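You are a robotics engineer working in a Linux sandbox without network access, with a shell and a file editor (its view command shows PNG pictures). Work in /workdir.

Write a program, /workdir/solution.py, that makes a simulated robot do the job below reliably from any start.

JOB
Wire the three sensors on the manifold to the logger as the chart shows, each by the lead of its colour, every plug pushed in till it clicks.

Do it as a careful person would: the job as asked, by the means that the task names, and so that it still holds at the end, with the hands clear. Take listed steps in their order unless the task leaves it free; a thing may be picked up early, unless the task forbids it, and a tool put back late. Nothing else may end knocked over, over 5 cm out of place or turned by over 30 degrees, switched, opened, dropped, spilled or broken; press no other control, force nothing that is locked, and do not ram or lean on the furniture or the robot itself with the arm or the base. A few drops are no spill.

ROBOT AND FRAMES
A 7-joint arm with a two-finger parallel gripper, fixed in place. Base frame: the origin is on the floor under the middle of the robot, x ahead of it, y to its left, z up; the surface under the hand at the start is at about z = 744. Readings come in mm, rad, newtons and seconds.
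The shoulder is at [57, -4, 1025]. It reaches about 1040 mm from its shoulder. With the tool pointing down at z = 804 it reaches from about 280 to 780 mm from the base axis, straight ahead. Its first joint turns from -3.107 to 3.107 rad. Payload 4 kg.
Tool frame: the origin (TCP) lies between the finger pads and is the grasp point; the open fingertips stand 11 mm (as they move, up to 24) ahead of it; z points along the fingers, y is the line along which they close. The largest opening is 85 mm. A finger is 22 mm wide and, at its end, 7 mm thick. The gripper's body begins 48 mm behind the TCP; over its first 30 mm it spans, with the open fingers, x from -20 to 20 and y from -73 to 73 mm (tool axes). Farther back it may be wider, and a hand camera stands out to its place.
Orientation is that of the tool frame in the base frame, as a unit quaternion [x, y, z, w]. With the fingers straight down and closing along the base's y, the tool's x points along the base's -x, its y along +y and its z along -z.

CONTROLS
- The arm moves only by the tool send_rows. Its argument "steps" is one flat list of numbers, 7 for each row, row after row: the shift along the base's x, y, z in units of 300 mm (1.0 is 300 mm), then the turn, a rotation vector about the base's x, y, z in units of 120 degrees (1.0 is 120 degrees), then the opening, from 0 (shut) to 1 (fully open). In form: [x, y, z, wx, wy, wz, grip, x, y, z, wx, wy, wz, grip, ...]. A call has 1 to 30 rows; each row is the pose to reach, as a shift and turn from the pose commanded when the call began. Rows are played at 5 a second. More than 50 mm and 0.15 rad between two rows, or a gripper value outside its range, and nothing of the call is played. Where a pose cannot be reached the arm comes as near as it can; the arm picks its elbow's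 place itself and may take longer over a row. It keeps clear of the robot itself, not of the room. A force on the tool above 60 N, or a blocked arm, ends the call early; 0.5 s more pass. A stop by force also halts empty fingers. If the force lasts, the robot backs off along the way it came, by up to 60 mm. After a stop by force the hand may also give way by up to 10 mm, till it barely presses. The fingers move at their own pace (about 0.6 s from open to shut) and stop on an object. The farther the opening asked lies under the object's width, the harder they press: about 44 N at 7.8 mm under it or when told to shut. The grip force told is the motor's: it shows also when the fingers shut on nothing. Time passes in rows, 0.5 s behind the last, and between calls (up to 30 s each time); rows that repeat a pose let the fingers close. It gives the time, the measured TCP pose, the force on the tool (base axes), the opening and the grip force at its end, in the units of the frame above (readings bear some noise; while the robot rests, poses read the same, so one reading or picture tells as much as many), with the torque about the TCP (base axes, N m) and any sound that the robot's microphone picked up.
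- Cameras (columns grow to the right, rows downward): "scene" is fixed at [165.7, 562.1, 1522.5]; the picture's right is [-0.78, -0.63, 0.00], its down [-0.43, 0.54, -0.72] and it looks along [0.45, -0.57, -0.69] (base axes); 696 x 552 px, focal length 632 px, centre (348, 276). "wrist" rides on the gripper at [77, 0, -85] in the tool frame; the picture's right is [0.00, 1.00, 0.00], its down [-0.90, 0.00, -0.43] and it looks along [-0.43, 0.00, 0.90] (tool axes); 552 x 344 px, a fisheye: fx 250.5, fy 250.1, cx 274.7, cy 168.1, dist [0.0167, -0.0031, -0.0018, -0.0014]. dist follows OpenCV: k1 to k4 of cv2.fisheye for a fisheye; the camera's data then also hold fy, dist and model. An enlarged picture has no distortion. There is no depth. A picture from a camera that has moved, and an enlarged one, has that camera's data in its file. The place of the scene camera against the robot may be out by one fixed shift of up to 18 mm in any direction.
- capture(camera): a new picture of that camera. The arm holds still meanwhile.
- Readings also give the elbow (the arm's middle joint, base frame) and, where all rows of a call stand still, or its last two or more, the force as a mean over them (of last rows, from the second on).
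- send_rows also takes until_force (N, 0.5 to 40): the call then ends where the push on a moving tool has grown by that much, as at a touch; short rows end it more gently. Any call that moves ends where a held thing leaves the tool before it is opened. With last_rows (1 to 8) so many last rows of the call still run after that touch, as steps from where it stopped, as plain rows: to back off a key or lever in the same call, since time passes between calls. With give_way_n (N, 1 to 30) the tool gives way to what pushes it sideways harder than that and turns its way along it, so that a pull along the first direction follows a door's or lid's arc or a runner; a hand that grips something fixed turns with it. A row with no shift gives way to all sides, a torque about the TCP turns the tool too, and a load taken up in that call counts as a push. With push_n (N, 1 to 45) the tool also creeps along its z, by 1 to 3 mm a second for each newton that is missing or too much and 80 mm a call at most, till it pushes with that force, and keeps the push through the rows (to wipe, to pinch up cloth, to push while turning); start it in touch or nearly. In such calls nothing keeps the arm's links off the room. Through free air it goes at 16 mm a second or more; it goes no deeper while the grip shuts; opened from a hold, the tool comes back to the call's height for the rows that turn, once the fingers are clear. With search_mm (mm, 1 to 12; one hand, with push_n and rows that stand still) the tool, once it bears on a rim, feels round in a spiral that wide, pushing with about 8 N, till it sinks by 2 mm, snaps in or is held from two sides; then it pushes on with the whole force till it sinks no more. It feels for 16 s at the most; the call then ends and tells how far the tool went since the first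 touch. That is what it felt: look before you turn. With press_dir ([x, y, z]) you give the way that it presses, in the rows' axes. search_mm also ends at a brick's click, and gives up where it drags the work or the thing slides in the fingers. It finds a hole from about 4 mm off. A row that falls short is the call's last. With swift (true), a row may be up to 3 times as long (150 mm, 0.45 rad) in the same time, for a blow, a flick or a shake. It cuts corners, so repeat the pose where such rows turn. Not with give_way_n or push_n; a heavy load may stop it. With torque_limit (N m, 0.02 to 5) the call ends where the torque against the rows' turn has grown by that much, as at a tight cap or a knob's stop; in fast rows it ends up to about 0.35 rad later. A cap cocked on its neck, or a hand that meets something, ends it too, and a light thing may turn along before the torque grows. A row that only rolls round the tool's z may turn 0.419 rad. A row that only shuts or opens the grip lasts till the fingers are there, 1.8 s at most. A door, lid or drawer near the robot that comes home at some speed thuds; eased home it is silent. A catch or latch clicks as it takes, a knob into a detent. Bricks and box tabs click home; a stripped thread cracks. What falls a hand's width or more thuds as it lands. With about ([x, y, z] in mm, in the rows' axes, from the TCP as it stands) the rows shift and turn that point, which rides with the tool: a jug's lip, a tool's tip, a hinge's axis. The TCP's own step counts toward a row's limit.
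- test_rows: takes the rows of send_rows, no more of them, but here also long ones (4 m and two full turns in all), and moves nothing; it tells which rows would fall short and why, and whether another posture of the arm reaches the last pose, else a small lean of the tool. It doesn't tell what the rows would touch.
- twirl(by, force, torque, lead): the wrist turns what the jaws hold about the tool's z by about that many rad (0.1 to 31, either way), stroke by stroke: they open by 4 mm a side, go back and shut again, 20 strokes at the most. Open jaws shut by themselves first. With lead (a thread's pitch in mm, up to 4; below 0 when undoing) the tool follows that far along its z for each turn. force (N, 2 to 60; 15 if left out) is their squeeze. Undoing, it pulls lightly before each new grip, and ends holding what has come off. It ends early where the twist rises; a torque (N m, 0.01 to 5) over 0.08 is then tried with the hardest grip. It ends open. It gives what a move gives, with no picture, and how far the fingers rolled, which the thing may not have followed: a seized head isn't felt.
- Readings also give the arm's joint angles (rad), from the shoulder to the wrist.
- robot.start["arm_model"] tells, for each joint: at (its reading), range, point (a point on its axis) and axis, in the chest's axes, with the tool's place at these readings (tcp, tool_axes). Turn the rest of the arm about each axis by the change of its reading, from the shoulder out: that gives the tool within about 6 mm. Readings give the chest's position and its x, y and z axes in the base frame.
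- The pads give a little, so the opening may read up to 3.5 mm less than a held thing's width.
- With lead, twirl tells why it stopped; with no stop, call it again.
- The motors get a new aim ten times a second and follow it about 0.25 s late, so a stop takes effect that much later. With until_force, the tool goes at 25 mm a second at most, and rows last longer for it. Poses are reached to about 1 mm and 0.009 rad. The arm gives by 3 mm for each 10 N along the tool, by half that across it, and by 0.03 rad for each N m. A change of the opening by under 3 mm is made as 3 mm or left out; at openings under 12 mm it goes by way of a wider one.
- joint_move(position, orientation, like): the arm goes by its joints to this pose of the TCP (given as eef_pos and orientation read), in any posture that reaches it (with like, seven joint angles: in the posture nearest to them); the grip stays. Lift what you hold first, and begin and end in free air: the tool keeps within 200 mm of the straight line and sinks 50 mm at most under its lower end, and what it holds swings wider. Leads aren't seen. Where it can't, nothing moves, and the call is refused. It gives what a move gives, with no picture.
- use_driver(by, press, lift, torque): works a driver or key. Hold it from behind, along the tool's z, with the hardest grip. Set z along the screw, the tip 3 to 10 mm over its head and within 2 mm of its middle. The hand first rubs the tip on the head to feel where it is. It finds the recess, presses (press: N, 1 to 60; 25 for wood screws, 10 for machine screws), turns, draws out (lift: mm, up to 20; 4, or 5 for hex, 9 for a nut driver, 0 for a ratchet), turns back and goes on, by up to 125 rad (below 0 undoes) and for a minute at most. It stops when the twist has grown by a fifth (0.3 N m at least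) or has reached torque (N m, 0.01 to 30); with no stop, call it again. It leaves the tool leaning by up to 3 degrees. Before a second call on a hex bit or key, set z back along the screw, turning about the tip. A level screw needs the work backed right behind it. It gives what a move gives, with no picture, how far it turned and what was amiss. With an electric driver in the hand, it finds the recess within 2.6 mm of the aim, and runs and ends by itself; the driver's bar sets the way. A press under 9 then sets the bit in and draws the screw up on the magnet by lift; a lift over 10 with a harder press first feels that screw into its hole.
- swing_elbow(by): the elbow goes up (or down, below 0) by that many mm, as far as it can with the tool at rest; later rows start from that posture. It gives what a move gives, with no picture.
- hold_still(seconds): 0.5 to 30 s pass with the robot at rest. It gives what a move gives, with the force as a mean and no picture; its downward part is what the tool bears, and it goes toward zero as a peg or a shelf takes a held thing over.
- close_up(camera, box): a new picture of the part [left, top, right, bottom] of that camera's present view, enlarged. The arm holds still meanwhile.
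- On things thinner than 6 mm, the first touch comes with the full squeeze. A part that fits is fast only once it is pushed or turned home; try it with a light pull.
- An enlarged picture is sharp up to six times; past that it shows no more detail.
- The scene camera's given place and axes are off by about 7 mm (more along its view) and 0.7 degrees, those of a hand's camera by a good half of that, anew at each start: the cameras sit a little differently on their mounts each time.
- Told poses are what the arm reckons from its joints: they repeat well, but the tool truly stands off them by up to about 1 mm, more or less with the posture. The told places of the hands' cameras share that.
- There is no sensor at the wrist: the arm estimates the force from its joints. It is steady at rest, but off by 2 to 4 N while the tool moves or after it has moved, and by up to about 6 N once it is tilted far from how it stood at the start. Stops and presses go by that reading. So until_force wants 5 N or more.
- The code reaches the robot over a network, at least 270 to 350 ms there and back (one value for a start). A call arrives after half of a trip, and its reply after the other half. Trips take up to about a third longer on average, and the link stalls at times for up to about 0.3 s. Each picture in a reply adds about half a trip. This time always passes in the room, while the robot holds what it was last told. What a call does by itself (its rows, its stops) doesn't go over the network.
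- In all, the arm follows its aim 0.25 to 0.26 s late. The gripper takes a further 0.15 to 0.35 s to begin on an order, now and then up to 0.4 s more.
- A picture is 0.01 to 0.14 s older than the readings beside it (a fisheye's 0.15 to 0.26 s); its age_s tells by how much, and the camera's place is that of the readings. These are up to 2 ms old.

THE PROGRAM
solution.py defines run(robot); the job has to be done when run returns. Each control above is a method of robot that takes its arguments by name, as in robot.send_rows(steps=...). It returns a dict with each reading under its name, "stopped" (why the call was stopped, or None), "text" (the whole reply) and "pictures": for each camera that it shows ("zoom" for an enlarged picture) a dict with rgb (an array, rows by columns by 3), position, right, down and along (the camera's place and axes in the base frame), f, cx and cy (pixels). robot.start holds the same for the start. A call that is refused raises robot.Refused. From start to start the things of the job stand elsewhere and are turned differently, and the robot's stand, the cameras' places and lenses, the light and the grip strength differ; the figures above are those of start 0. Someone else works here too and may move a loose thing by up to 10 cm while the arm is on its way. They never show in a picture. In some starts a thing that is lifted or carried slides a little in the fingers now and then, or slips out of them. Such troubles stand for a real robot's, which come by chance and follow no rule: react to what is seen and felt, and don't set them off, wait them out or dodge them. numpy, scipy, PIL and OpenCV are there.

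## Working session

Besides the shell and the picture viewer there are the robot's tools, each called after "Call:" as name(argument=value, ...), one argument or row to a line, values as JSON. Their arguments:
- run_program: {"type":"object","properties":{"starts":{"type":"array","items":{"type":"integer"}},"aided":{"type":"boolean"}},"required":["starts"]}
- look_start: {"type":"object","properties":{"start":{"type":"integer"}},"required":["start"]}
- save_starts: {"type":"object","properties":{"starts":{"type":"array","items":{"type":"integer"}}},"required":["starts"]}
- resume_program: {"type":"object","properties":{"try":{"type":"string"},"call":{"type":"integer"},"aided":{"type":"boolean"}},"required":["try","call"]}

Start 0 reads:
time_s: 0.0
eef_pos: [482.5, 34.7, 1099.9]
orientation: [0.0, 1.0, 0.0, 0.001]
force: [0.0, 0.0, 0.0]
moment: [0.0, 0.0, 0.0]
opening: 85.2
finger_force: 0.0
joint angles: [-0.672, 0.56, -1.342, 1.347, 0.546, 1.639, 2.553]
elbow: [225.0, -143.9, 1383.9]
chest position: [-0.0, -0.1, 1024.7]
chest axes: [[1.0, 0.0, 0.0], [0.0, 1.0, 0.0], [0.0, 0.0, 1.0]]
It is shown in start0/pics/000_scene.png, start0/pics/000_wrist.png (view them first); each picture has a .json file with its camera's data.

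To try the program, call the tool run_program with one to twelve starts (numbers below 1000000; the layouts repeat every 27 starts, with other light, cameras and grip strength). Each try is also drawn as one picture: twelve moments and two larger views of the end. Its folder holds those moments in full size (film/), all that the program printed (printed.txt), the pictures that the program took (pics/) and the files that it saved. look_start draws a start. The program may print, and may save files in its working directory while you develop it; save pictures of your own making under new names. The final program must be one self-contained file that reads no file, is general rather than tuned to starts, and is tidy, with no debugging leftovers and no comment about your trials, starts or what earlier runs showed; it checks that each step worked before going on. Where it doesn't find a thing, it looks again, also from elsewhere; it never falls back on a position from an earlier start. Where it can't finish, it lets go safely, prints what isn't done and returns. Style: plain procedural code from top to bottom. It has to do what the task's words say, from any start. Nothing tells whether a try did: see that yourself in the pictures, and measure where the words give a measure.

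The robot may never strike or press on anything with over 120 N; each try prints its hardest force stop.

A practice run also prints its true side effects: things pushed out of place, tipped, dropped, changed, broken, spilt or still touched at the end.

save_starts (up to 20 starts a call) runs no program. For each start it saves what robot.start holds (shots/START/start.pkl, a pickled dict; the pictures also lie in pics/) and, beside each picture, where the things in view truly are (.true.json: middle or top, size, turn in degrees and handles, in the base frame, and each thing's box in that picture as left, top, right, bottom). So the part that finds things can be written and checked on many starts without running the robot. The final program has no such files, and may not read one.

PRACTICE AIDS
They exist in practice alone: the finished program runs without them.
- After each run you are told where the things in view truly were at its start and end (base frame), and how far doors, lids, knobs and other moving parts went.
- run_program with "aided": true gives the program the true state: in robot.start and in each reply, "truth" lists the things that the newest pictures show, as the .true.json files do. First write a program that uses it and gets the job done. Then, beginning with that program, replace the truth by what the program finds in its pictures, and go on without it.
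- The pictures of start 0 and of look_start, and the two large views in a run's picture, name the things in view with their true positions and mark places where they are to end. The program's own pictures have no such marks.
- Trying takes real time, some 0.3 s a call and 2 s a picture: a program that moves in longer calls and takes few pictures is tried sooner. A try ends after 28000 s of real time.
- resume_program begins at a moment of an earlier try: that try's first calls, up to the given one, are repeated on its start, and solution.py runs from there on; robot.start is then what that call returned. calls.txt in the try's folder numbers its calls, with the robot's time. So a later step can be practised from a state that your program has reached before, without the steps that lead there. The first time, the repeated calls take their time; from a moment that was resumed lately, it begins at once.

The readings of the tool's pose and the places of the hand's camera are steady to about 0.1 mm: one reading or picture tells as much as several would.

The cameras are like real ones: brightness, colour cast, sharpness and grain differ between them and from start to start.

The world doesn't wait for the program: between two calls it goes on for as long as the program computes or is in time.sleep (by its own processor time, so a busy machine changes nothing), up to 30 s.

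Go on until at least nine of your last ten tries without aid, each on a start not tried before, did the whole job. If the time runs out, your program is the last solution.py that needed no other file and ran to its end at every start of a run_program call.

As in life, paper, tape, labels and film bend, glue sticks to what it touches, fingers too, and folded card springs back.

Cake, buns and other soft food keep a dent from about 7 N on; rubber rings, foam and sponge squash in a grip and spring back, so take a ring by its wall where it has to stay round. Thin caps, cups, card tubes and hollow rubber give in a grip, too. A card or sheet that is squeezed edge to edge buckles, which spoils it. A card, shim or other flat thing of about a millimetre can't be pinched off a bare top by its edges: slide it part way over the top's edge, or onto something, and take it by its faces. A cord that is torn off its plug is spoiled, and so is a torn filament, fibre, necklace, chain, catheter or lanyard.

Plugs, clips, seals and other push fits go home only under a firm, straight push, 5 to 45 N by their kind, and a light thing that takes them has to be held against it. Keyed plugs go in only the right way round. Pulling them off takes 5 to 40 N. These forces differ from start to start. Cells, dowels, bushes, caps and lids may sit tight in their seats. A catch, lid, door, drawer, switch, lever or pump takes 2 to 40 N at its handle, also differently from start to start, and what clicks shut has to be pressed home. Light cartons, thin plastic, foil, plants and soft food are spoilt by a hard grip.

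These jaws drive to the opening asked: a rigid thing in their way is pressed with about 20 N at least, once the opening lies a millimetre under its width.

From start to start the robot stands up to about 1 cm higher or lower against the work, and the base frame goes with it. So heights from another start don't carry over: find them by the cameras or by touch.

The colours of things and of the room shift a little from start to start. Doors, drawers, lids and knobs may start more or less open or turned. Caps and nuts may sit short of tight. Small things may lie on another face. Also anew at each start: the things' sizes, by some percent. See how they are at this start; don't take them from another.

```bash
cd /workdir; ls -laR . | head -50; cat start0/pics/*.json; nproc; free -g; python3 -c "import cv2, scipy, numpy; print(cv2.__version__, scipy.__version__, numpy.__version__)"
```

```text
.:
total 16
drwxr-xr-x  4 agent agent 4096 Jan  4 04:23 .
drwxr-xr-x 22 root  root  4096 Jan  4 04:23 ..
drwxr-xr-x  2 agent agent 4096 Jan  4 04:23 pics
drwxr-xr-x  3 agent agent 4096 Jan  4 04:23 start0

./pics:
total 8
drwxr-xr-x 2 agent agent 4096 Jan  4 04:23 .
drwxr-xr-x 4 agent agent 4096 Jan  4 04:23 ..

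./start0:
total 12
drwxr-xr-x 3 agent agent 4096 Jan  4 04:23 .
drwxr-xr-x 4 agent agent 4096 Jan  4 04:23 ..
drwxr-xr-x 2 agent agent 4096 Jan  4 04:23 pics

./start0/pics:
total 908
drwxr-xr-x 2 agent agent   4096 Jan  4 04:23 .
drwxr-xr-x 3 agent agent   4096 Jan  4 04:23 ..
-rw-r--r-- 1 agent agent    196 Jan  1  1970 000_scene.json
-rw-r--r-- 1 agent agent 610598 Jan  1  1970 000_scene.png
-rw-r--r-- 1 agent agent    270 Jan  1  1970 000_wrist.json
-rw-r--r-- 1 agent agent 296097 Jan  1  1970 000_wrist.png
{"position": [165.7, 562.1, 1522.5], "right": [-0.7796, -0.6263, 0.0], "down": [-0.4313, 0.5369, -0.725], "along": [0.4541, -0.5652, -0.6887], "f": 632.1, "cx": 348.0, "cy": 276.0, "age_s": 0.063}{"position": [405.1, 35.1, 1184.3], "right": [-0.0009, 1.0, 0.0006], "down": [0.9024, 0.0005, 0.4308], "along": [0.4308, 0.0008, -0.9024], "f": 250.5, "cx": 274.7, "cy": 168.1, "fy": 250.1, "dist": [0.0167, -0.0031, -0.0018, -0.0014], "model": "fisheye", "age_s": 0.181}2
               total        used        free      shared  buff/cache   available
Mem:               3           0           3           0           0           3
Swap:              0           0           0
4.12.0 1.16.1 2.3.5
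```

View /workdir/start0/pics/000_scene.png

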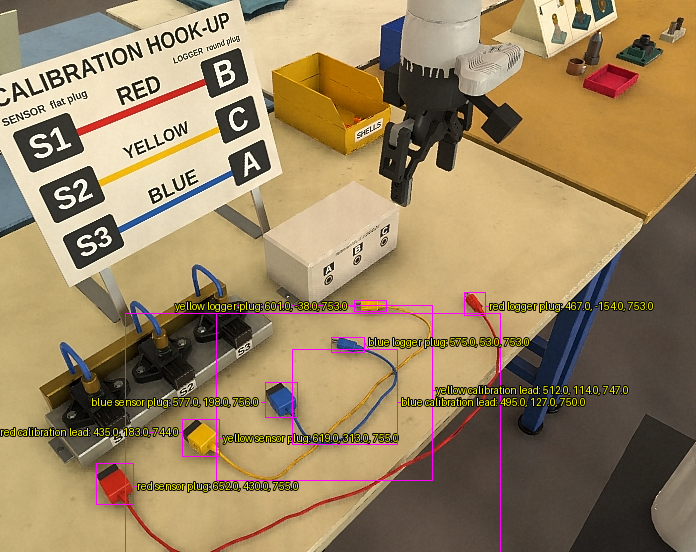

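View /workdir/start0/pics/000_wrist.png

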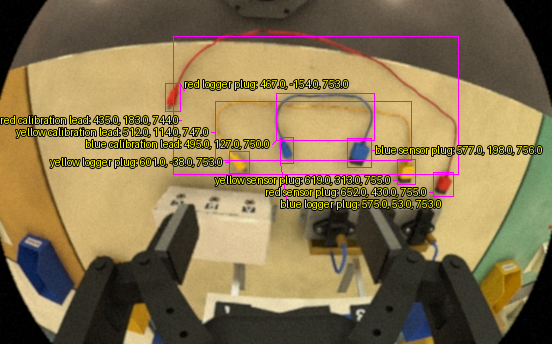

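Call:
save_starts(
  starts=[0,1,2,3,4,5,6,7,8,9,10,11,12,13,14,15,16,17,18,19],
)

```text
shots/0: start.pkl, pics/000_scene.true.json, pics/000_wrist.true.json
shots/1: start.pkl, pics/000_scene.true.json, pics/000_wrist.true.json
shots/2: start.pkl, pics/000_scene.true.json, pics/000_wrist.true.json
shots/3: start.pkl, pics/000_scene.true.json, pics/000_wrist.true.json
shots/4: start.pkl, pics/000_scene.true.json, pics/000_wrist.true.json
shots/5: start.pkl, pics/000_scene.true.json, pics/000_wrist.true.json
shots/6: start.pkl, pics/000_scene.true.json, pics/000_wrist.true.json
shots/7: start.pkl, pics/000_scene.true.json, pics/000_wrist.true.json
shots/8: start.pkl, pics/000_scene.true.json, pics/000_wrist.true.json
shots/9: start.pkl, pics/000_scene.true.json, pics/000_wrist.true.json
shots/10: start.pkl, pics/000_scene.true.json, pics/000_wrist.true.json
shots/11: start.pkl, pics/000_scene.true.json, pics/000_wrist.true.json
shots/12: start.pkl, pics/000_scene.true.json, pics/000_wrist.true.json
shots/13: start.pkl, pics/000_scene.true.json, pics/000_wrist.true.json
shots/14: start.pkl, pics/000_scene.true.json, pics/000_wrist.true.json
shots/15: start.pkl, pics/000_scene.true.json, pics/000_wrist.true.json
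shots/16: start.pkl, pics/000_scene.true.json, pics/000_wrist.true.json
shots/17: start.pkl, pics/000_scene.true.json, pics/000_wrist.true.json
shots/18: start.pkl, pics/000_scene.true.json, pics/000_wrist.true.json
shots/19: start.pkl, pics/000_scene.true.json, pics/000_wrist.true.json
```

```bash
cd /workdir; ls -R shots/0; cat shots/0/pics/000_scene.true.json; echo; python3 -c "
import pickle
d=pickle.load(open('shots/0/start.pkl','rb'))
for k,v in d.items():
    if k=='pictures':
        for c,p in v.items():
            print(c,{a:(b if a!='rgb' else b.shape) for a,b in p.items()})
    else: print(k,v)
"
```

```text
shots/0:
pics
start.pkl

shots/0/pics:
000_scene.json
000_scene.png
000_scene.true.json
000_wrist.json
000_wrist.png
000_wrist.true.json
{"time_s": 0.0, "things": [{"name": "red calibration lead", "centre": [435.0, 183.0, 744.0], "corners": [[445.0, -143.0, 753.0], [627.0, 435.0, 755.0], [516.0, 430.0, 746.0], [382.0, -86.0, 747.0]], "top_z": 755.0, "box": [125, 313, 500, 552]}, {"name": "red sensor plug", "centre": [652.0, 430.0, 755.0], "size": [30.0, 22.0, 53.0], "yaw": -100.0, "tilt": 90, "foot_top_z": [744.0, 767.0], "box": [96, 463, 133, 504]}, {"name": "red logger plug", "centre": [467.0, -154.0, 753.0], "size": [18.0, 18.0, 52.0], "yaw": -117.0, "tilt": 90, "foot_top_z": [743.0, 763.0], "box": [464, 292, 485, 315]}, {"name": "yellow calibration lead", "centre": [512.0, 114.0, 747.0], "corners": [[497.0, -65.0, 746.0], [581.0, -54.0, 753.0], [594.0, 312.0, 755.0], [512.0, 294.0, 746.0]], "top_z": 755.0, "box": [216, 305, 432, 480]}, {"name": "yellow sensor plug", "centre": [619.0, 313.0, 755.0], "size": [30.0, 22.0, 53.0], "yaw": -89.0, "tilt": 90, "foot_top_z": [744.0, 767.0], "box": [182, 419, 219, 456]}, {"name": "yellow logger plug", "centre":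 [601.0, -38.0, 753.0], "size": [18.0, 18.0, 52.0], "yaw": -52.0, "tilt": 90, "foot_top_z": [744.0, 762.0], "box": [354, 300, 386, 311]}, {"name": "blue calibration lead", "centre": [495.0, 127.0, 750.0], "corners": [[484.0, 49.0, 750.0], [551.0, 45.0, 753.0], [552.0, 205.0, 757.0], [486.0, 206.0, 750.0]], "top_z": 757.0, "box": [292, 349, 397, 444]}, {"name": "blue sensor plug", "centre": [577.0, 198.0, 756.0], "size": [30.0, 22.0, 53.0], "yaw": -105.0, "tilt": 88, "foot_top_z": [744.0, 768.0], "box": [265, 382, 297, 417]}, {"name": "blue logger plug", "centre": [575.0, 53.0, 753.0], "size": [18.0, 18.0, 52.0], "yaw": -70.0, "tilt": 90, "foot_top_z": [744.0, 762.0], "box": [331, 337, 364, 352]}]}
stopped None
text time_s: 0.0
eef_pos: [482.5, 34.7, 1099.9]
orientation: [0.0, 1.0, 0.0, 0.001]
force: [0.0, 0.0, 0.0]
moment: [0.0, 0.0, 0.0]
opening: 85.2
finger_force: 0.0
joint angles: [-0.672, 0.56, -1.342, 1.347, 0.546, 1.639, 2.553]
elbow: [225.0, -143.9, 1383.9]
chest position: [-0.0, -0.1, 1024.7]
chest axes: [[1.0, 0.0, 0.0], [0.0, 1.0, 0.0], [0.0, 0.0, 1.0]]
time_s 0.0
eef_pos [482.5, 34.7, 1099.9]
orientation [0.0, 1.0, 0.0, 0.001]
force [0.0, 0.0, 0.0]
moment [0.0, 0.0, 0.0]
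opening 85.2
finger_force 0.0
joint angles [-0.672, 0.56, -1.342, 1.347, 0.546, 1.639, 2.553]
elbow [225.0, -143.9, 1383.9]
chest position [-0.0, -0.1, 1024.7]
chest axes [[1.0, 0.0, 0.0], [0.0, 1.0, 0.0], [0.0, 0.0, 1.0]]
scene {'position': array([ 165.7,  562.1, 1522.5]), 'right': array([-0.7796, -0.6263,  0.    ]), 'down': array([-0.4313,  0.5369, -0.725 ]), 'along': array([ 0.4541, -0.5652, -0.6887]), 'f': 632.1, 'cx': 348.0, 'cy': 276.0, 'age_s': 0.063, 'rgb': (552, 696, 3)}
wrist {'position': array([ 405.1,   35.1, 1184.3]), 'right': array([-9.e-04,  1.e+00,  6.e-04]), 'down': array([9.024e-01, 5.000e-04, 4.308e-01]), 'along': array([ 4.308e-01,  8.000e-04, -9.024e-01]), 'f': 250.5, 'cx': 274.7, 'cy': 168.1, 'fy': 250.1, 'dist': array([ 0.0167, -0.0031, -0.0018, -0.0014]), 'model': 'fisheye', 'age_s': 0.181, 'rgb': (344, 552, 3)}
arm_model {'at': [-0.67213, 0.5606, -1.34146, 1.34809, 0.54611, 1.63869, 2.55377], 'range': [[-3.05433, 3.05433], [-2.19911, 2.19911], [-3.05433, 3.05433], [0.03491, 2.53073], [-3.05433, 3.05433], [-2.04204, 2.04204], [-3.05433, 3.05433]], 'point': [[60.0, 0.0, -128.4], [56.7, -4.2, 0.0], [140.2, -78.8, 178.2], [224.5, -144.1, 359.7], [394.3, -24.4, 377.4], [482.2, 34.4, 384.7], [482.3, 34.6, 217.3]], 'axis': [[0.0, 0.0, 1.0], [0.6226, 0.7825, 0.0], [-0.416, 0.331, -0.847], [-0.5039, 0.6914, 0.5178], [-0.8302, -0.5532, -0.0692], [-0.5545, 0.8322, -0.0004], [-0.0013, -0.0004, 1.0]], 'slides': [False, False, False, False, False, False, False], 'tcp': [482.5, 34.6, 75.2], 'tool_axes': [[-1.0, 0.0, -0.0013], [0.0, 1.0, 0.0004], [0.0013, 0.0004, -1.0]]}
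```

Call:
save_starts(
  starts=[20,21,22,23,24,25,26],
)

```text
shots/20: start.pkl, pics/000_scene.true.json, pics/000_wrist.true.json
shots/21: start.pkl, pics/000_scene.true.json, pics/000_wrist.true.json
shots/22: start.pkl, pics/000_scene.true.json, pics/000_wrist.true.json
shots/23: start.pkl, pics/000_scene.true.json, pics/000_wrist.true.json
shots/24: start.pkl, pics/000_scene.true.json, pics/000_wrist.true.json
shots/25: start.pkl, pics/000_scene.true.json, pics/000_wrist.true.json
shots/26: start.pkl, pics/000_scene.true.json, pics/000_wrist.true.json
```

```bash
cd /workdir; mkdir -p dev; cat > dev/montage.py <<'E'
import pickle, numpy as np, cv2, sys
def load(s): return pickle.load(open(f'/workdir/shots/{s}/start.pkl','rb'))
if __name__=='__main__':
  for k in range(5):
    ims=[load(s)['pictures']['scene']['rgb'] for s in range(k*6,min(27,k*6+6))]
    while len(ims)<6: ims.append(np.zeros_like(ims[0]))
    ims=[cv2.putText(np.ascontiguousarray(i),str(k*6+j),(10,540),0,1,(255,0,255),2) for j,i in enumerate(ims)]
    m=np.vstack([np.hstack(ims[:3]),np.hstack(ims[3:])])
    cv2.imwrite(f'/workdir/dev/m{k}.png',m[...,::-1])
E
python3 dev/montage.py
python3 - <<'E'
import pickle, json
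for s in range(27):
    d=pickle.load(open(f'/workdir/shots/{s}/start.pkl','rb'))
    t=json.load(open(f'/workdir/shots/{s}/pics/000_scene.true.json'))
    print(s,d['eef_pos'],d['orientation'],d['pictures']['scene']['position'],d['pictures']['scene']['along'],d['pictures']['scene']['f'],d['pictures']['wrist']['f'])
    for x in t['things']:
        if 'plug' in x['name']: print('    ',x['name'],x['centre'],x['size'],x['yaw'],x['tilt'],x['foot_top_z'])
E
```

```text
0 [482.5, 34.7, 1099.9] [0.0, 1.0, 0.0, 0.001] [ 165.7  562.1 1522.5] [ 0.4541 -0.5652 -0.6887] 632.1 250.5
     red sensor plug [652.0, 430.0, 755.0] [30.0, 22.0, 53.0] -100.0 90 [744.0, 767.0]
     red logger plug [467.0, -154.0, 753.0] [18.0, 18.0, 52.0] -117.0 90 [743.0, 763.0]
     yellow sensor plug [619.0, 313.0, 755.0] [30.0, 22.0, 53.0] -89.0 90 [744.0, 767.0]
     yellow logger plug [601.0, -38.0, 753.0] [18.0, 18.0, 52.0] -52.0 90 [744.0, 762.0]
     blue sensor plug [577.0, 198.0, 756.0] [30.0, 22.0, 53.0] -105.0 88 [744.0, 768.0]
     blue logger plug [575.0, 53.0, 753.0] [18.0, 18.0, 52.0] -70.0 90 [744.0, 762.0]
1 [482.9, 249.5, 1046.9] [0.0, 1.0, 0.0, 0.0] [ -50.9 -371.  1061.8] [ 0.7801  0.5994 -0.1793] 758.3 250.5
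     red sensor plug [605.0, 475.0, 759.0] [32.0, 24.0, 57.0] -102.0 90 [747.0, 771.0]
     red logger plug [508.0, -68.0, 756.0] [18.0, 18.0, 54.0] -93.0 90 [745.0, 767.0]
     yellow sensor plug [517.0, 393.0, 760.0] [32.0, 24.0, 57.0] -144.0 87 [747.0, 773.0]
     yellow logger plug [479.0, -12.0, 756.0] [18.0, 18.0, 54.0] -117.0 90 [746.0, 766.0]
     blue sensor plug [536.0, 249.0, 759.0] [32.0, 24.0, 57.0] -109.0 90 [747.0, 771.0]
     blue logger plug [552.0, 52.0, 756.0] [18.0, 18.0, 54.0] -100.0 90 [747.0, 766.0]
2 [491.9, -232.2, 1053.3] [-0.001, 1.0, -0.001, 0.0] [ 169.9  813.6 1440.9] [ 0.3504 -0.6876 -0.636 ] 591.3 250.5
     red sensor plug [466.0, 512.0, 754.0] [32.0, 24.0, 57.0] -81.0 90 [742.0, 766.0]
     red logger plug [547.0, -32.0, 751.0] [19.0, 19.0, 55.0] -81.0 90 [742.0, 760.0]
     yellow sensor plug [400.0, 451.0, 754.0] [32.0, 24.0, 57.0] -116.0 88 [741.0, 767.0]
     yellow logger plug [444.0, 49.0, 751.0] [19.0, 19.0, 55.0] -122.0 90 [739.0, 762.0]
     blue sensor plug [544.0, 326.0, 754.0] [32.0, 24.0, 57.0] -94.0 90 [742.0, 766.0]
     blue logger plug [496.0, 101.0, 751.0] [19.0, 19.0, 55.0] -101.0 90 [742.0, 760.0]
3 [306.7, 342.3, 1066.3] [0.001, 1.0, 0.0, -0.001] [ 470.3 -220.2 1369.8] [-0.2817  0.7835 -0.5539] 641.0 250.5
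     red sensor plug [-26.0, 666.0, 750.0] [30.0, 23.0, 54.0] -3.0 90 [738.0, 761.0]
     red logger plug [486.0, 363.0, 747.0] [18.0, 18.0, 53.0] -35.0 90 [738.0, 756.0]
     yellow sensor plug [171.0, 561.0, 750.0] [30.0, 23.0, 54.0] -67.0 90 [738.0, 761.0]
     yellow logger plug [401.0, 313.0, 748.0] [18.0, 18.0, 53.0] -20.0 88 [738.0, 758.0]
     blue sensor plug [272.0, 529.0, 750.0] [30.0, 23.0, 54.0] -16.0 90 [738.0, 761.0]
     blue logger plug [412.0, 421.0, 747.0] [18.0, 18.0, 53.0] -6.0 90 [738.0, 757.0]
4 [461.2, 286.6, 1046.5] [0.001, 1.0, 0.0, 0.0] [ 158.6 -274.7 1472.8] [ 0.4151  0.5931 -0.6899] 575.9 250.5
     red sensor plug [436.0, 565.0, 745.0] [31.0, 23.0, 56.0] -107.0 90 [734.0, 757.0]
     red logger plug [396.0, 7.0, 742.0] [18.0, 18.0, 52.0] -113.0 90 [733.0, 751.0]
     yellow sensor plug [383.0, 472.0, 745.0] [31.0, 23.0, 56.0] -109.0 90 [734.0, 757.0]
     yellow logger plug [534.0, 108.0, 742.0] [18.0, 18.0, 52.0] -79.0 90 [734.0, 751.0]
     blue sensor plug [459.0, 353.0, 745.0] [31.0, 23.0, 56.0] -95.0 90 [734.0, 757.0]
     blue logger plug [512.0, 200.0, 742.0] [18.0, 18.0, 52.0] -55.0 90 [733.0, 752.0]
5 [526.1, -136.0, 1031.3] [0.001, 1.0, 0.001, 0.0] [-234.9  894.  1625.3] [ 0.5655 -0.5676 -0.5984] 758.3 250.5
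     red sensor plug [404.0, 547.0, 755.0] [30.0, 23.0, 54.0] -136.0 90 [743.0, 766.0]
     red logger plug [408.0, -56.0, 753.0] [18.0, 18.0, 54.0] -133.0 90 [743.0, 763.0]
     yellow sensor plug [457.0, 451.0, 755.0] [30.0, 23.0, 54.0] -65.0 90 [743.0, 766.0]
     yellow logger plug [558.0, 80.0, 753.0] [18.0, 18.0, 54.0] -69.0 90 [743.0, 762.0]
     blue sensor plug [491.0, 342.0, 755.0] [30.0, 23.0, 54.0] -79.0 90 [743.0, 766.0]
     blue logger plug [553.0, 144.0, 753.0] [18.0, 18.0, 54.0] -86.0 90 [743.0, 762.0]
6 [458.8, -33.9, 1106.7] [0.0, 1.0, 0.0, 0.0] [ 313.8  771.4 1514. ] [ 0.2427 -0.6213 -0.745 ] 552.0 250.5
     red sensor plug [416.0, 509.0, 745.0] [30.0, 23.0, 54.0] -94.0 87 [732.0, 758.0]
     red logger plug [463.0, -26.0, 743.0] [18.0, 18.0, 54.0] -89.0 86 [728.0, 758.0]
     yellow sensor plug [519.0, 518.0, 744.0] [30.0, 23.0, 54.0] -56.0 90 [733.0, 755.0]
     yellow logger plug [609.0, 135.0, 742.0] [18.0, 18.0, 54.0] -43.0 90 [733.0, 751.0]
     blue sensor plug [549.0, 368.0, 744.0] [30.0, 23.0, 54.0] -85.0 90 [733.0, 755.0]
     blue logger plug [551.0, 175.0, 742.0] [18.0, 18.0, 54.0] -66.0 90 [732.0, 752.0]
7 [412.7, -245.6, 1090.0] [-0.001, 1.0, 0.0, 0.0] [ 190.7  561.7 1525.8] [ 0.4452 -0.4994 -0.7433] 548.4 250.5
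     red sensor plug [418.0, 371.0, 755.0] [30.0, 23.0, 54.0] -54.0 90 [743.0, 767.0]
     red logger plug [476.0, -199.0, 752.0] [18.0, 18.0, 53.0] -139.0 90 [740.0, 764.0]
     yellow sensor plug [641.0, 355.0, 754.0] [30.0, 23.0, 54.0] -98.0 90 [743.0, 765.0]
     yellow logger plug [547.0, -16.0, 752.0] [18.0, 18.0, 53.0] -111.0 90 [742.0, 761.0]
     blue sensor plug [619.0, 219.0, 754.0] [30.0, 23.0, 54.0] -143.0 90 [743.0, 765.0]
     blue logger plug [609.0, 68.0, 752.0] [18.0, 18.0, 53.0] -115.0 90 [742.0, 761.0]
8 [471.5, -269.9, 1046.4] [0.0, 1.0, 0.0, 0.001] [-140.5  829.2 1726.6] [ 0.5284 -0.5562 -0.6415] 758.3 250.5
     red sensor plug [587.0, 486.0, 756.0] [31.0, 23.0, 56.0] -140.0 90 [744.0, 767.0]
     red logger plug [452.0, -113.0, 753.0] [18.0, 18.0, 54.0] -149.0 90 [743.0, 763.0]
     yellow sensor plug [558.0, 389.0, 756.0] [31.0, 23.0, 56.0] -77.0 90 [744.0, 767.0]
     yellow logger plug [568.0, -35.0, 753.0] [18.0, 18.0, 54.0] -75.0 90 [744.0, 762.0]
     blue sensor plug [516.0, 228.0, 756.0] [31.0, 23.0, 56.0] -75.0 90 [744.0, 767.0]
     blue logger plug [612.0, 112.0, 753.0] [18.0, 18.0, 54.0] -20.0 90 [744.0, 763.0]
9 [190.7, 411.2, 1078.7] [0.0, 1.0, 0.0, 0.0] [ 259.2  964.1 1422. ] [ 0.2101 -0.7339 -0.6459] 542.6 250.5
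     red sensor plug [427.0, 641.0, 750.0] [31.0, 23.0, 56.0] -53.0 90 [738.0, 762.0]
     red logger plug [520.0, -1.0, 747.0] [18.0, 18.0, 53.0] -71.0 90 [738.0, 756.0]
     yellow sensor plug [441.0, 488.0, 750.0] [31.0, 23.0, 56.0] -74.0 90 [738.0, 762.0]
     yellow logger plug [497.0, 140.0, 747.0] [18.0, 18.0, 53.0] -86.0 90 [738.0, 756.0]
     blue sensor plug [459.0, 384.0, 750.0] [31.0, 23.0, 56.0] -97.0 90 [738.0, 762.0]
     blue logger plug [519.0, 217.0, 747.0] [18.0, 18.0, 53.0] -79.0 90 [738.0, 756.0]
10 [456.2, -59.7, 1072.7] [0.002, 1.0, 0.0, 0.001] [  72.   913.2 1351.4] [ 0.4439 -0.6993 -0.5603] 595.9 250.5
     red sensor plug [400.0, 604.0, 745.0] [30.0, 22.0, 53.0] -77.0 90 [734.0, 756.0]
     red logger plug [521.0, 60.0, 743.0] [18.0, 18.0, 54.0] -58.0 90 [733.0, 752.0]
     yellow sensor plug [436.0, 501.0, 745.0] [30.0, 22.0, 53.0] -78.0 90 [734.0, 756.0]
     yellow logger plug [456.0, 108.0, 743.0] [18.0, 18.0, 54.0] -77.0 90 [733.0, 753.0]
     blue sensor plug [484.0, 367.0, 745.0] [30.0, 22.0, 53.0] -73.0 90 [734.0, 756.0]
     blue logger plug [521.0, 204.0, 743.0] [18.0, 18.0, 54.0] -44.0 90 [733.0, 752.0]
11 [453.9, -46.6, 1070.5] [0.001, 1.0, 0.0, 0.001] [ 236.1  852.5 1778. ] [ 0.2336 -0.6615 -0.7126] 758.3 250.5
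     red sensor plug [583.0, 335.0, 751.0] [30.0, 23.0, 54.0] -94.0 90 [739.0, 762.0]
     red logger plug [401.0, -166.0, 748.0] [18.0, 18.0, 54.0] -128.0 90 [735.0, 761.0]
     yellow sensor plug [615.0, 275.0, 751.0] [30.0, 23.0, 54.0] -114.0 90 [739.0, 762.0]
     yellow logger plug [532.0, -133.0, 749.0] [18.0, 18.0, 54.0] -112.0 90 [739.0, 758.0]
     blue sensor plug [630.0, 82.0, 751.0] [30.0, 23.0, 54.0] -155.0 90 [739.0, 762.0]
     blue logger plug [574.0, -18.0, 749.0] [18.0, 18.0, 54.0] -126.0 90 [739.0, 758.0]
12 [453.9, 175.2, 1078.3] [-0.001, 1.0, 0.0, 0.0] [ -35.8 -476.8 1091.7] [ 0.6612  0.7155 -0.2257] 735.7 250.5
     red sensor plug [559.0, 365.0, 748.0] [31.0, 24.0, 56.0] -111.0 90 [736.0, 760.0]
     red logger plug [521.0, -144.0, 746.0] [19.0, 19.0, 56.0] -58.0 90 [736.0, 755.0]
     yellow sensor plug [615.0, 318.0, 748.0] [31.0, 24.0, 56.0] -83.0 90 [736.0, 760.0]
     yellow logger plug [535.0, -106.0, 746.0] [19.0, 19.0, 56.0] -114.0 90 [736.0, 755.0]
     blue sensor plug [570.0, 189.0, 748.0] [31.0, 24.0, 56.0] -85.0 90 [736.0, 760.0]
     blue logger plug [570.0, -22.0, 746.0] [19.0, 19.0, 56.0] -81.0 90 [736.0, 755.0]
13 [447.3, -105.6, 1118.5] [0.0, 1.0, 0.0, 0.0] [ 140.7  717.2 1478.7] [ 0.4646 -0.5548 -0.6902] 563.5 250.5
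     red sensor plug [370.0, 459.0, 752.0] [32.0, 24.0, 57.0] -64.0 89 [740.0, 765.0]
     red logger plug [590.0, -43.0, 749.0] [18.0, 18.0, 53.0] -81.0 90 [738.0, 760.0]
     yellow sensor plug [467.0, 417.0, 752.0] [32.0, 24.0, 57.0] -67.0 90 [740.0, 764.0]
     yellow logger plug [619.0, 58.0, 749.0] [18.0, 18.0, 53.0] -67.0 90 [740.0, 758.0]
     blue sensor plug [452.0, 315.0, 752.0] [32.0, 24.0, 57.0] -33.0 90 [740.0, 764.0]
     blue logger plug [577.0, 105.0, 749.0] [18.0, 18.0, 53.0] -58.0 90 [740.0, 758.0]
14 [422.2, 181.8, 1048.7] [-0.001, 1.0, 0.001, 0.0] [  37.  -318.1 1413. ] [ 0.6108  0.5181 -0.5987] 653.2 250.5
     red sensor plug [487.0, 438.0, 746.0] [30.0, 22.0, 53.0] -84.0 90 [735.0, 758.0]
     red logger plug [520.0, -150.0, 745.0] [19.0, 19.0, 56.0] -107.0 90 [735.0, 754.0]
     yellow sensor plug [586.0, 386.0, 746.0] [30.0, 22.0, 53.0] -105.0 90 [735.0, 758.0]
     yellow logger plug [489.0, 9.0, 745.0] [19.0, 19.0, 56.0] -105.0 90 [735.0, 754.0]
     blue sensor plug [529.0, 291.0, 746.0] [30.0, 22.0, 53.0] -108.0 90 [735.0, 758.0]
     blue logger plug [470.0, 67.0, 745.0] [19.0, 19.0, 56.0] -120.0 90 [735.0, 754.0]
15 [455.1, 68.3, 1092.2] [0.0, 1.0, 0.0, 0.001] [ 205.   599.7 1575.6] [ 0.3261 -0.5625 -0.7597] 594.6 250.5
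     red sensor plug [544.0, 433.0, 760.0] [31.0, 23.0, 54.0] -127.0 90 [748.0, 771.0]
     red logger plug [441.0, -119.0, 757.0] [18.0, 18.0, 53.0] -132.0 90 [747.0, 767.0]
     yellow sensor plug [581.0, 372.0, 760.0] [31.0, 23.0, 54.0] -63.0 90 [748.0, 771.0]
     yellow logger plug [471.0, -26.0, 757.0] [18.0, 18.0, 53.0] -64.0 90 [748.0, 767.0]
     blue sensor plug [504.0, 218.0, 760.0] [31.0, 23.0, 54.0] -114.0 88 [748.0, 773.0]
     blue logger plug [496.0, 36.0, 757.0] [18.0, 18.0, 53.0] -108.0 90 [747.0, 768.0]
16 [353.3, 303.7, 1067.8] [0.0, 1.0, 0.0, 0.0] [ 186.1 -398.9 1429.8] [ 0.4129  0.6937 -0.5902] 670.1 250.5
     red sensor plug [614.0, 463.0, 755.0] [30.0, 22.0, 53.0] -95.0 90 [744.0, 766.0]
     red logger plug [644.0, -58.0, 753.0] [19.0, 19.0, 56.0] -81.0 90 [744.0, 763.0]
     yellow sensor plug [581.0, 391.0, 755.0] [30.0, 22.0, 53.0] -90.0 90 [744.0, 766.0]
     yellow logger plug [602.0, -1.0, 753.0] [19.0, 19.0, 56.0] -77.0 90 [744.0, 763.0]
     blue sensor plug [628.0, 285.0, 755.0] [30.0, 22.0, 53.0] -76.0 90 [744.0, 766.0]
     blue logger plug [584.0, 56.0, 753.0] [19.0, 19.0, 56.0] -100.0 90 [743.0, 763.0]
17 [459.4, 9.2, 1067.6] [0.0, 1.0, 0.0, 0.0] [  74.7  754.3 1324.7] [ 0.5699 -0.6346 -0.522 ] 615.7 250.5
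     red sensor plug [514.0, 512.0, 744.0] [31.0, 24.0, 56.0] -74.0 90 [732.0, 756.0]
     red logger plug [663.0, -17.0, 741.0] [18.0, 18.0, 52.0] -74.0 90 [732.0, 750.0]
     yellow sensor plug [551.0, 435.0, 744.0] [31.0, 24.0, 56.0] -44.0 90 [732.0, 756.0]
     yellow logger plug [658.0, 68.0, 741.0] [18.0, 18.0, 52.0] -59.0 90 [732.0, 750.0]
     blue sensor plug [537.0, 256.0, 745.0] [31.0, 24.0, 56.0] -56.0 87 [732.0, 758.0]
     blue logger plug [554.0, 56.0, 742.0] [18.0, 18.0, 52.0] -74.0 88 [732.0, 752.0]
18 [332.7, 289.5, 1029.9] [0.001, 1.0, 0.0, 0.0] [  34.5 -480.3 1876.2] [ 0.4026  0.448  -0.7982] 758.3 250.5
     red sensor plug [621.0, 346.0, 759.0] [31.0, 23.0, 55.0] -96.0 90 [747.0, 771.0]
     red logger plug [506.0, -181.0, 756.0] [18.0, 18.0, 53.0] -102.0 90 [746.0, 767.0]
     yellow sensor plug [444.0, 280.0, 759.0] [31.0, 23.0, 55.0] -82.0 90 [747.0, 771.0]
     yellow logger plug [483.0, -108.0, 756.0] [18.0, 18.0, 53.0] -82.0 90 [746.0, 766.0]
     blue sensor plug [474.0, 44.0, 759.0] [31.0, 23.0, 55.0] -108.0 90 [747.0, 771.0]
     blue logger plug [402.0, -163.0, 756.0] [18.0, 18.0, 53.0] -113.0 90 [747.0, 766.0]
19 [376.9, 3.7, 1130.4] [-0.001, 1.0, 0.0, 0.002] [ 100.8  649.3 1610.3] [ 0.4443 -0.4116 -0.7957] 557.0 250.5
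     red sensor plug [423.0, 633.0, 761.0] [31.0, 23.0, 55.0] -64.0 90 [749.0, 772.0]
     red logger plug [555.0, 66.0, 759.0] [18.0, 18.0, 54.0] -73.0 90 [749.0, 768.0]
     yellow sensor plug [478.0, 464.0, 761.0] [31.0, 23.0, 55.0] -83.0 90 [749.0, 772.0]
     yellow logger plug [530.0, 152.0, 759.0] [18.0, 18.0, 54.0] -45.0 90 [749.0, 768.0]
     blue sensor plug [519.0, 355.0, 761.0] [31.0, 23.0, 55.0] -132.0 90 [749.0, 772.0]
     blue logger plug [545.0, 206.0, 759.0] [18.0, 18.0, 54.0] -98.0 90 [749.0, 768.0]
20 [469.5, 274.0, 1048.1] [-0.001, 1.0, 0.0, 0.001] [-113.   959.5 1783.3] [ 0.4726 -0.5151 -0.715 ] 758.3 250.5
     red sensor plug [444.0, 647.0, 753.0] [31.0, 24.0, 56.0] -79.0 90 [741.0, 765.0]
     red logger plug [554.0, 71.0, 751.0] [19.0, 19.0, 55.0] -101.0 90 [739.0, 762.0]
     yellow sensor plug [367.0, 527.0, 754.0] [31.0, 24.0, 56.0] -58.0 88 [741.0, 767.0]
     yellow logger plug [486.0, 231.0, 751.0] [19.0, 19.0, 55.0] -70.0 90 [739.0, 762.0]
     blue sensor plug [454.0, 305.0, 753.0] [31.0, 24.0, 56.0] -55.0 90 [741.0, 765.0]
     blue logger plug [554.0, 142.0, 751.0] [19.0, 19.0, 55.0] -64.0 90 [741.0, 760.0]
21 [422.0, 68.7, 1084.3] [0.001, 1.0, 0.0, 0.001] [-233.2 1368.6 1827.1] [ 0.4636 -0.6797 -0.5685] 758.3 250.5
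     red sensor plug [556.0, 588.0, 748.0] [31.0, 23.0, 55.0] -73.0 90 [736.0, 759.0]
     red logger plug [578.0, -23.0, 745.0] [18.0, 18.0, 53.0] -114.0 90 [735.0, 755.0]
     yellow sensor plug [474.0, 486.0, 748.0] [31.0, 23.0, 55.0] -81.0 89 [736.0, 761.0]
     yellow logger plug [589.0, 148.0, 745.0] [18.0, 18.0, 53.0] -39.0 90 [736.0, 754.0]
     blue sensor plug [567.0, 438.0, 748.0] [31.0, 23.0, 55.0] -70.0 90 [736.0, 759.0]
     blue logger plug [511.0, 238.0, 745.0] [18.0, 18.0, 53.0] -94.0 89 [736.0, 755.0]
22 [401.2, -225.4, 1131.0] [0.001, 1.0, 0.0, 0.0] [ 105.9  686.4 1499.8] [ 0.4532 -0.6098 -0.6502] 642.3 250.5
     red sensor plug [554.0, 442.0, 761.0] [30.0, 22.0, 53.0] -81.0 90 [749.0, 772.0]
     red logger plug [444.0, -140.0, 759.0] [19.0, 19.0, 55.0] -81.0 90 [749.0, 768.0]
     yellow sensor plug [489.0, 367.0, 761.0] [30.0, 22.0, 53.0] -84.0 90 [749.0, 772.0]
     yellow logger plug [475.0, 6.0, 759.0] [19.0, 19.0, 55.0] -54.0 90 [749.0, 768.0]
     blue sensor plug [477.0, 317.0, 761.0] [30.0, 22.0, 53.0] -66.0 90 [749.0, 772.0]
     blue logger plug [520.0, 135.0, 759.0] [19.0, 19.0, 55.0] -63.0 90 [749.0, 769.0]
23 [362.1, -268.5, 1126.7] [0.0, 1.0, 0.0, 0.0] [-213.3  916.6 2052.1] [ 0.4899 -0.5413 -0.6833] 758.3 250.5
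     red sensor plug [583.0, 303.0, 753.0] [31.0, 24.0, 56.0] -126.0 90 [741.0, 765.0]
     red logger plug [571.0, -202.0, 751.0] [18.0, 18.0, 54.0] -88.0 90 [741.0, 760.0]
     yellow sensor plug [497.0, 228.0, 753.0] [31.0, 24.0, 56.0] -119.0 90 [741.0, 765.0]
     yellow logger plug [523.0, -166.0, 751.0] [18.0, 18.0, 54.0] -95.0 90 [740.0, 761.0]
     blue sensor plug [638.0, 154.0, 753.0] [31.0, 24.0, 56.0] -141.0 90 [741.0, 765.0]
     blue logger plug [567.0, -22.0, 751.0] [18.0, 18.0, 54.0] -108.0 90 [741.0, 760.0]
24 [465.8, -240.9, 1025.8] [0.0, 1.0, 0.0, 0.001] [ 107.8  648.4 1455.2] [ 0.4798 -0.5843 -0.6546] 578.0 250.5
     red sensor plug [467.0, 434.0, 750.0] [32.0, 24.0, 57.0] -117.0 90 [738.0, 762.0]
     red logger plug [513.0, -119.0, 747.0] [18.0, 18.0, 54.0] -102.0 90 [738.0, 757.0]
     yellow sensor plug [576.0, 329.0, 750.0] [32.0, 24.0, 57.0] -94.0 90 [738.0, 762.0]
     yellow logger plug [550.0, -60.0, 747.0] [18.0, 18.0, 54.0] -94.0 90 [738.0, 756.0]
     blue sensor plug [504.0, 266.0, 750.0] [32.0, 24.0, 57.0] -71.0 88 [737.0, 763.0]
     blue logger plug [487.0, -5.0, 747.0] [18.0, 18.0, 54.0] -120.0 88 [736.0, 759.0]
25 [183.8, 328.2, 1112.5] [0.0, 1.0, 0.001, 0.0] [  18.3 -393.  1077.6] [ 0.6008  0.7743 -0.1987] 758.3 250.5
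     red sensor plug [408.0, 612.0, 759.0] [30.0, 22.0, 53.0] -109.0 90 [748.0, 770.0]
     red logger plug [441.0, 75.0, 757.0] [18.0, 18.0, 53.0] -72.0 90 [748.0, 766.0]
     yellow sensor plug [426.0, 554.0, 759.0] [30.0, 22.0, 53.0] -99.0 90 [748.0, 770.0]
     yellow logger plug [533.0, 134.0, 757.0] [18.0, 18.0, 53.0] -114.0 90 [748.0, 766.0]
     blue sensor plug [501.0, 451.0, 759.0] [30.0, 22.0, 53.0] -96.0 90 [748.0, 770.0]
     blue logger plug [485.0, 213.0, 757.0] [18.0, 18.0, 53.0] -118.0 90 [748.0, 766.0]
26 [444.8, -312.0, 1068.6] [0.0, 1.0, 0.0, 0.0] [ -16.6 -368.5 1460.3] [ 0.6705  0.4071 -0.6203] 740.0 250.5
     red sensor plug [506.0, 323.0, 743.0] [32.0, 24.0, 57.0] -144.0 90 [731.0, 755.0]
     red logger plug [512.0, -232.0, 740.0] [18.0, 18.0, 53.0] -121.0 90 [731.0, 749.0]
     yellow sensor plug [579.0, 266.0, 743.0] [32.0, 24.0, 57.0] -62.0 90 [731.0, 755.0]
     yellow logger plug [491.0, -146.0, 740.0] [18.0, 18.0, 53.0] -76.0 90 [731.0, 750.0]
     blue sensor plug [529.0, 120.0, 743.0] [32.0, 24.0, 57.0] -126.0 90 [731.0, 755.0]
     blue logger plug [549.0, -8.0, 740.0] [18.0, 18.0, 53.0] -101.0 90 [731.0, 750.0]
```

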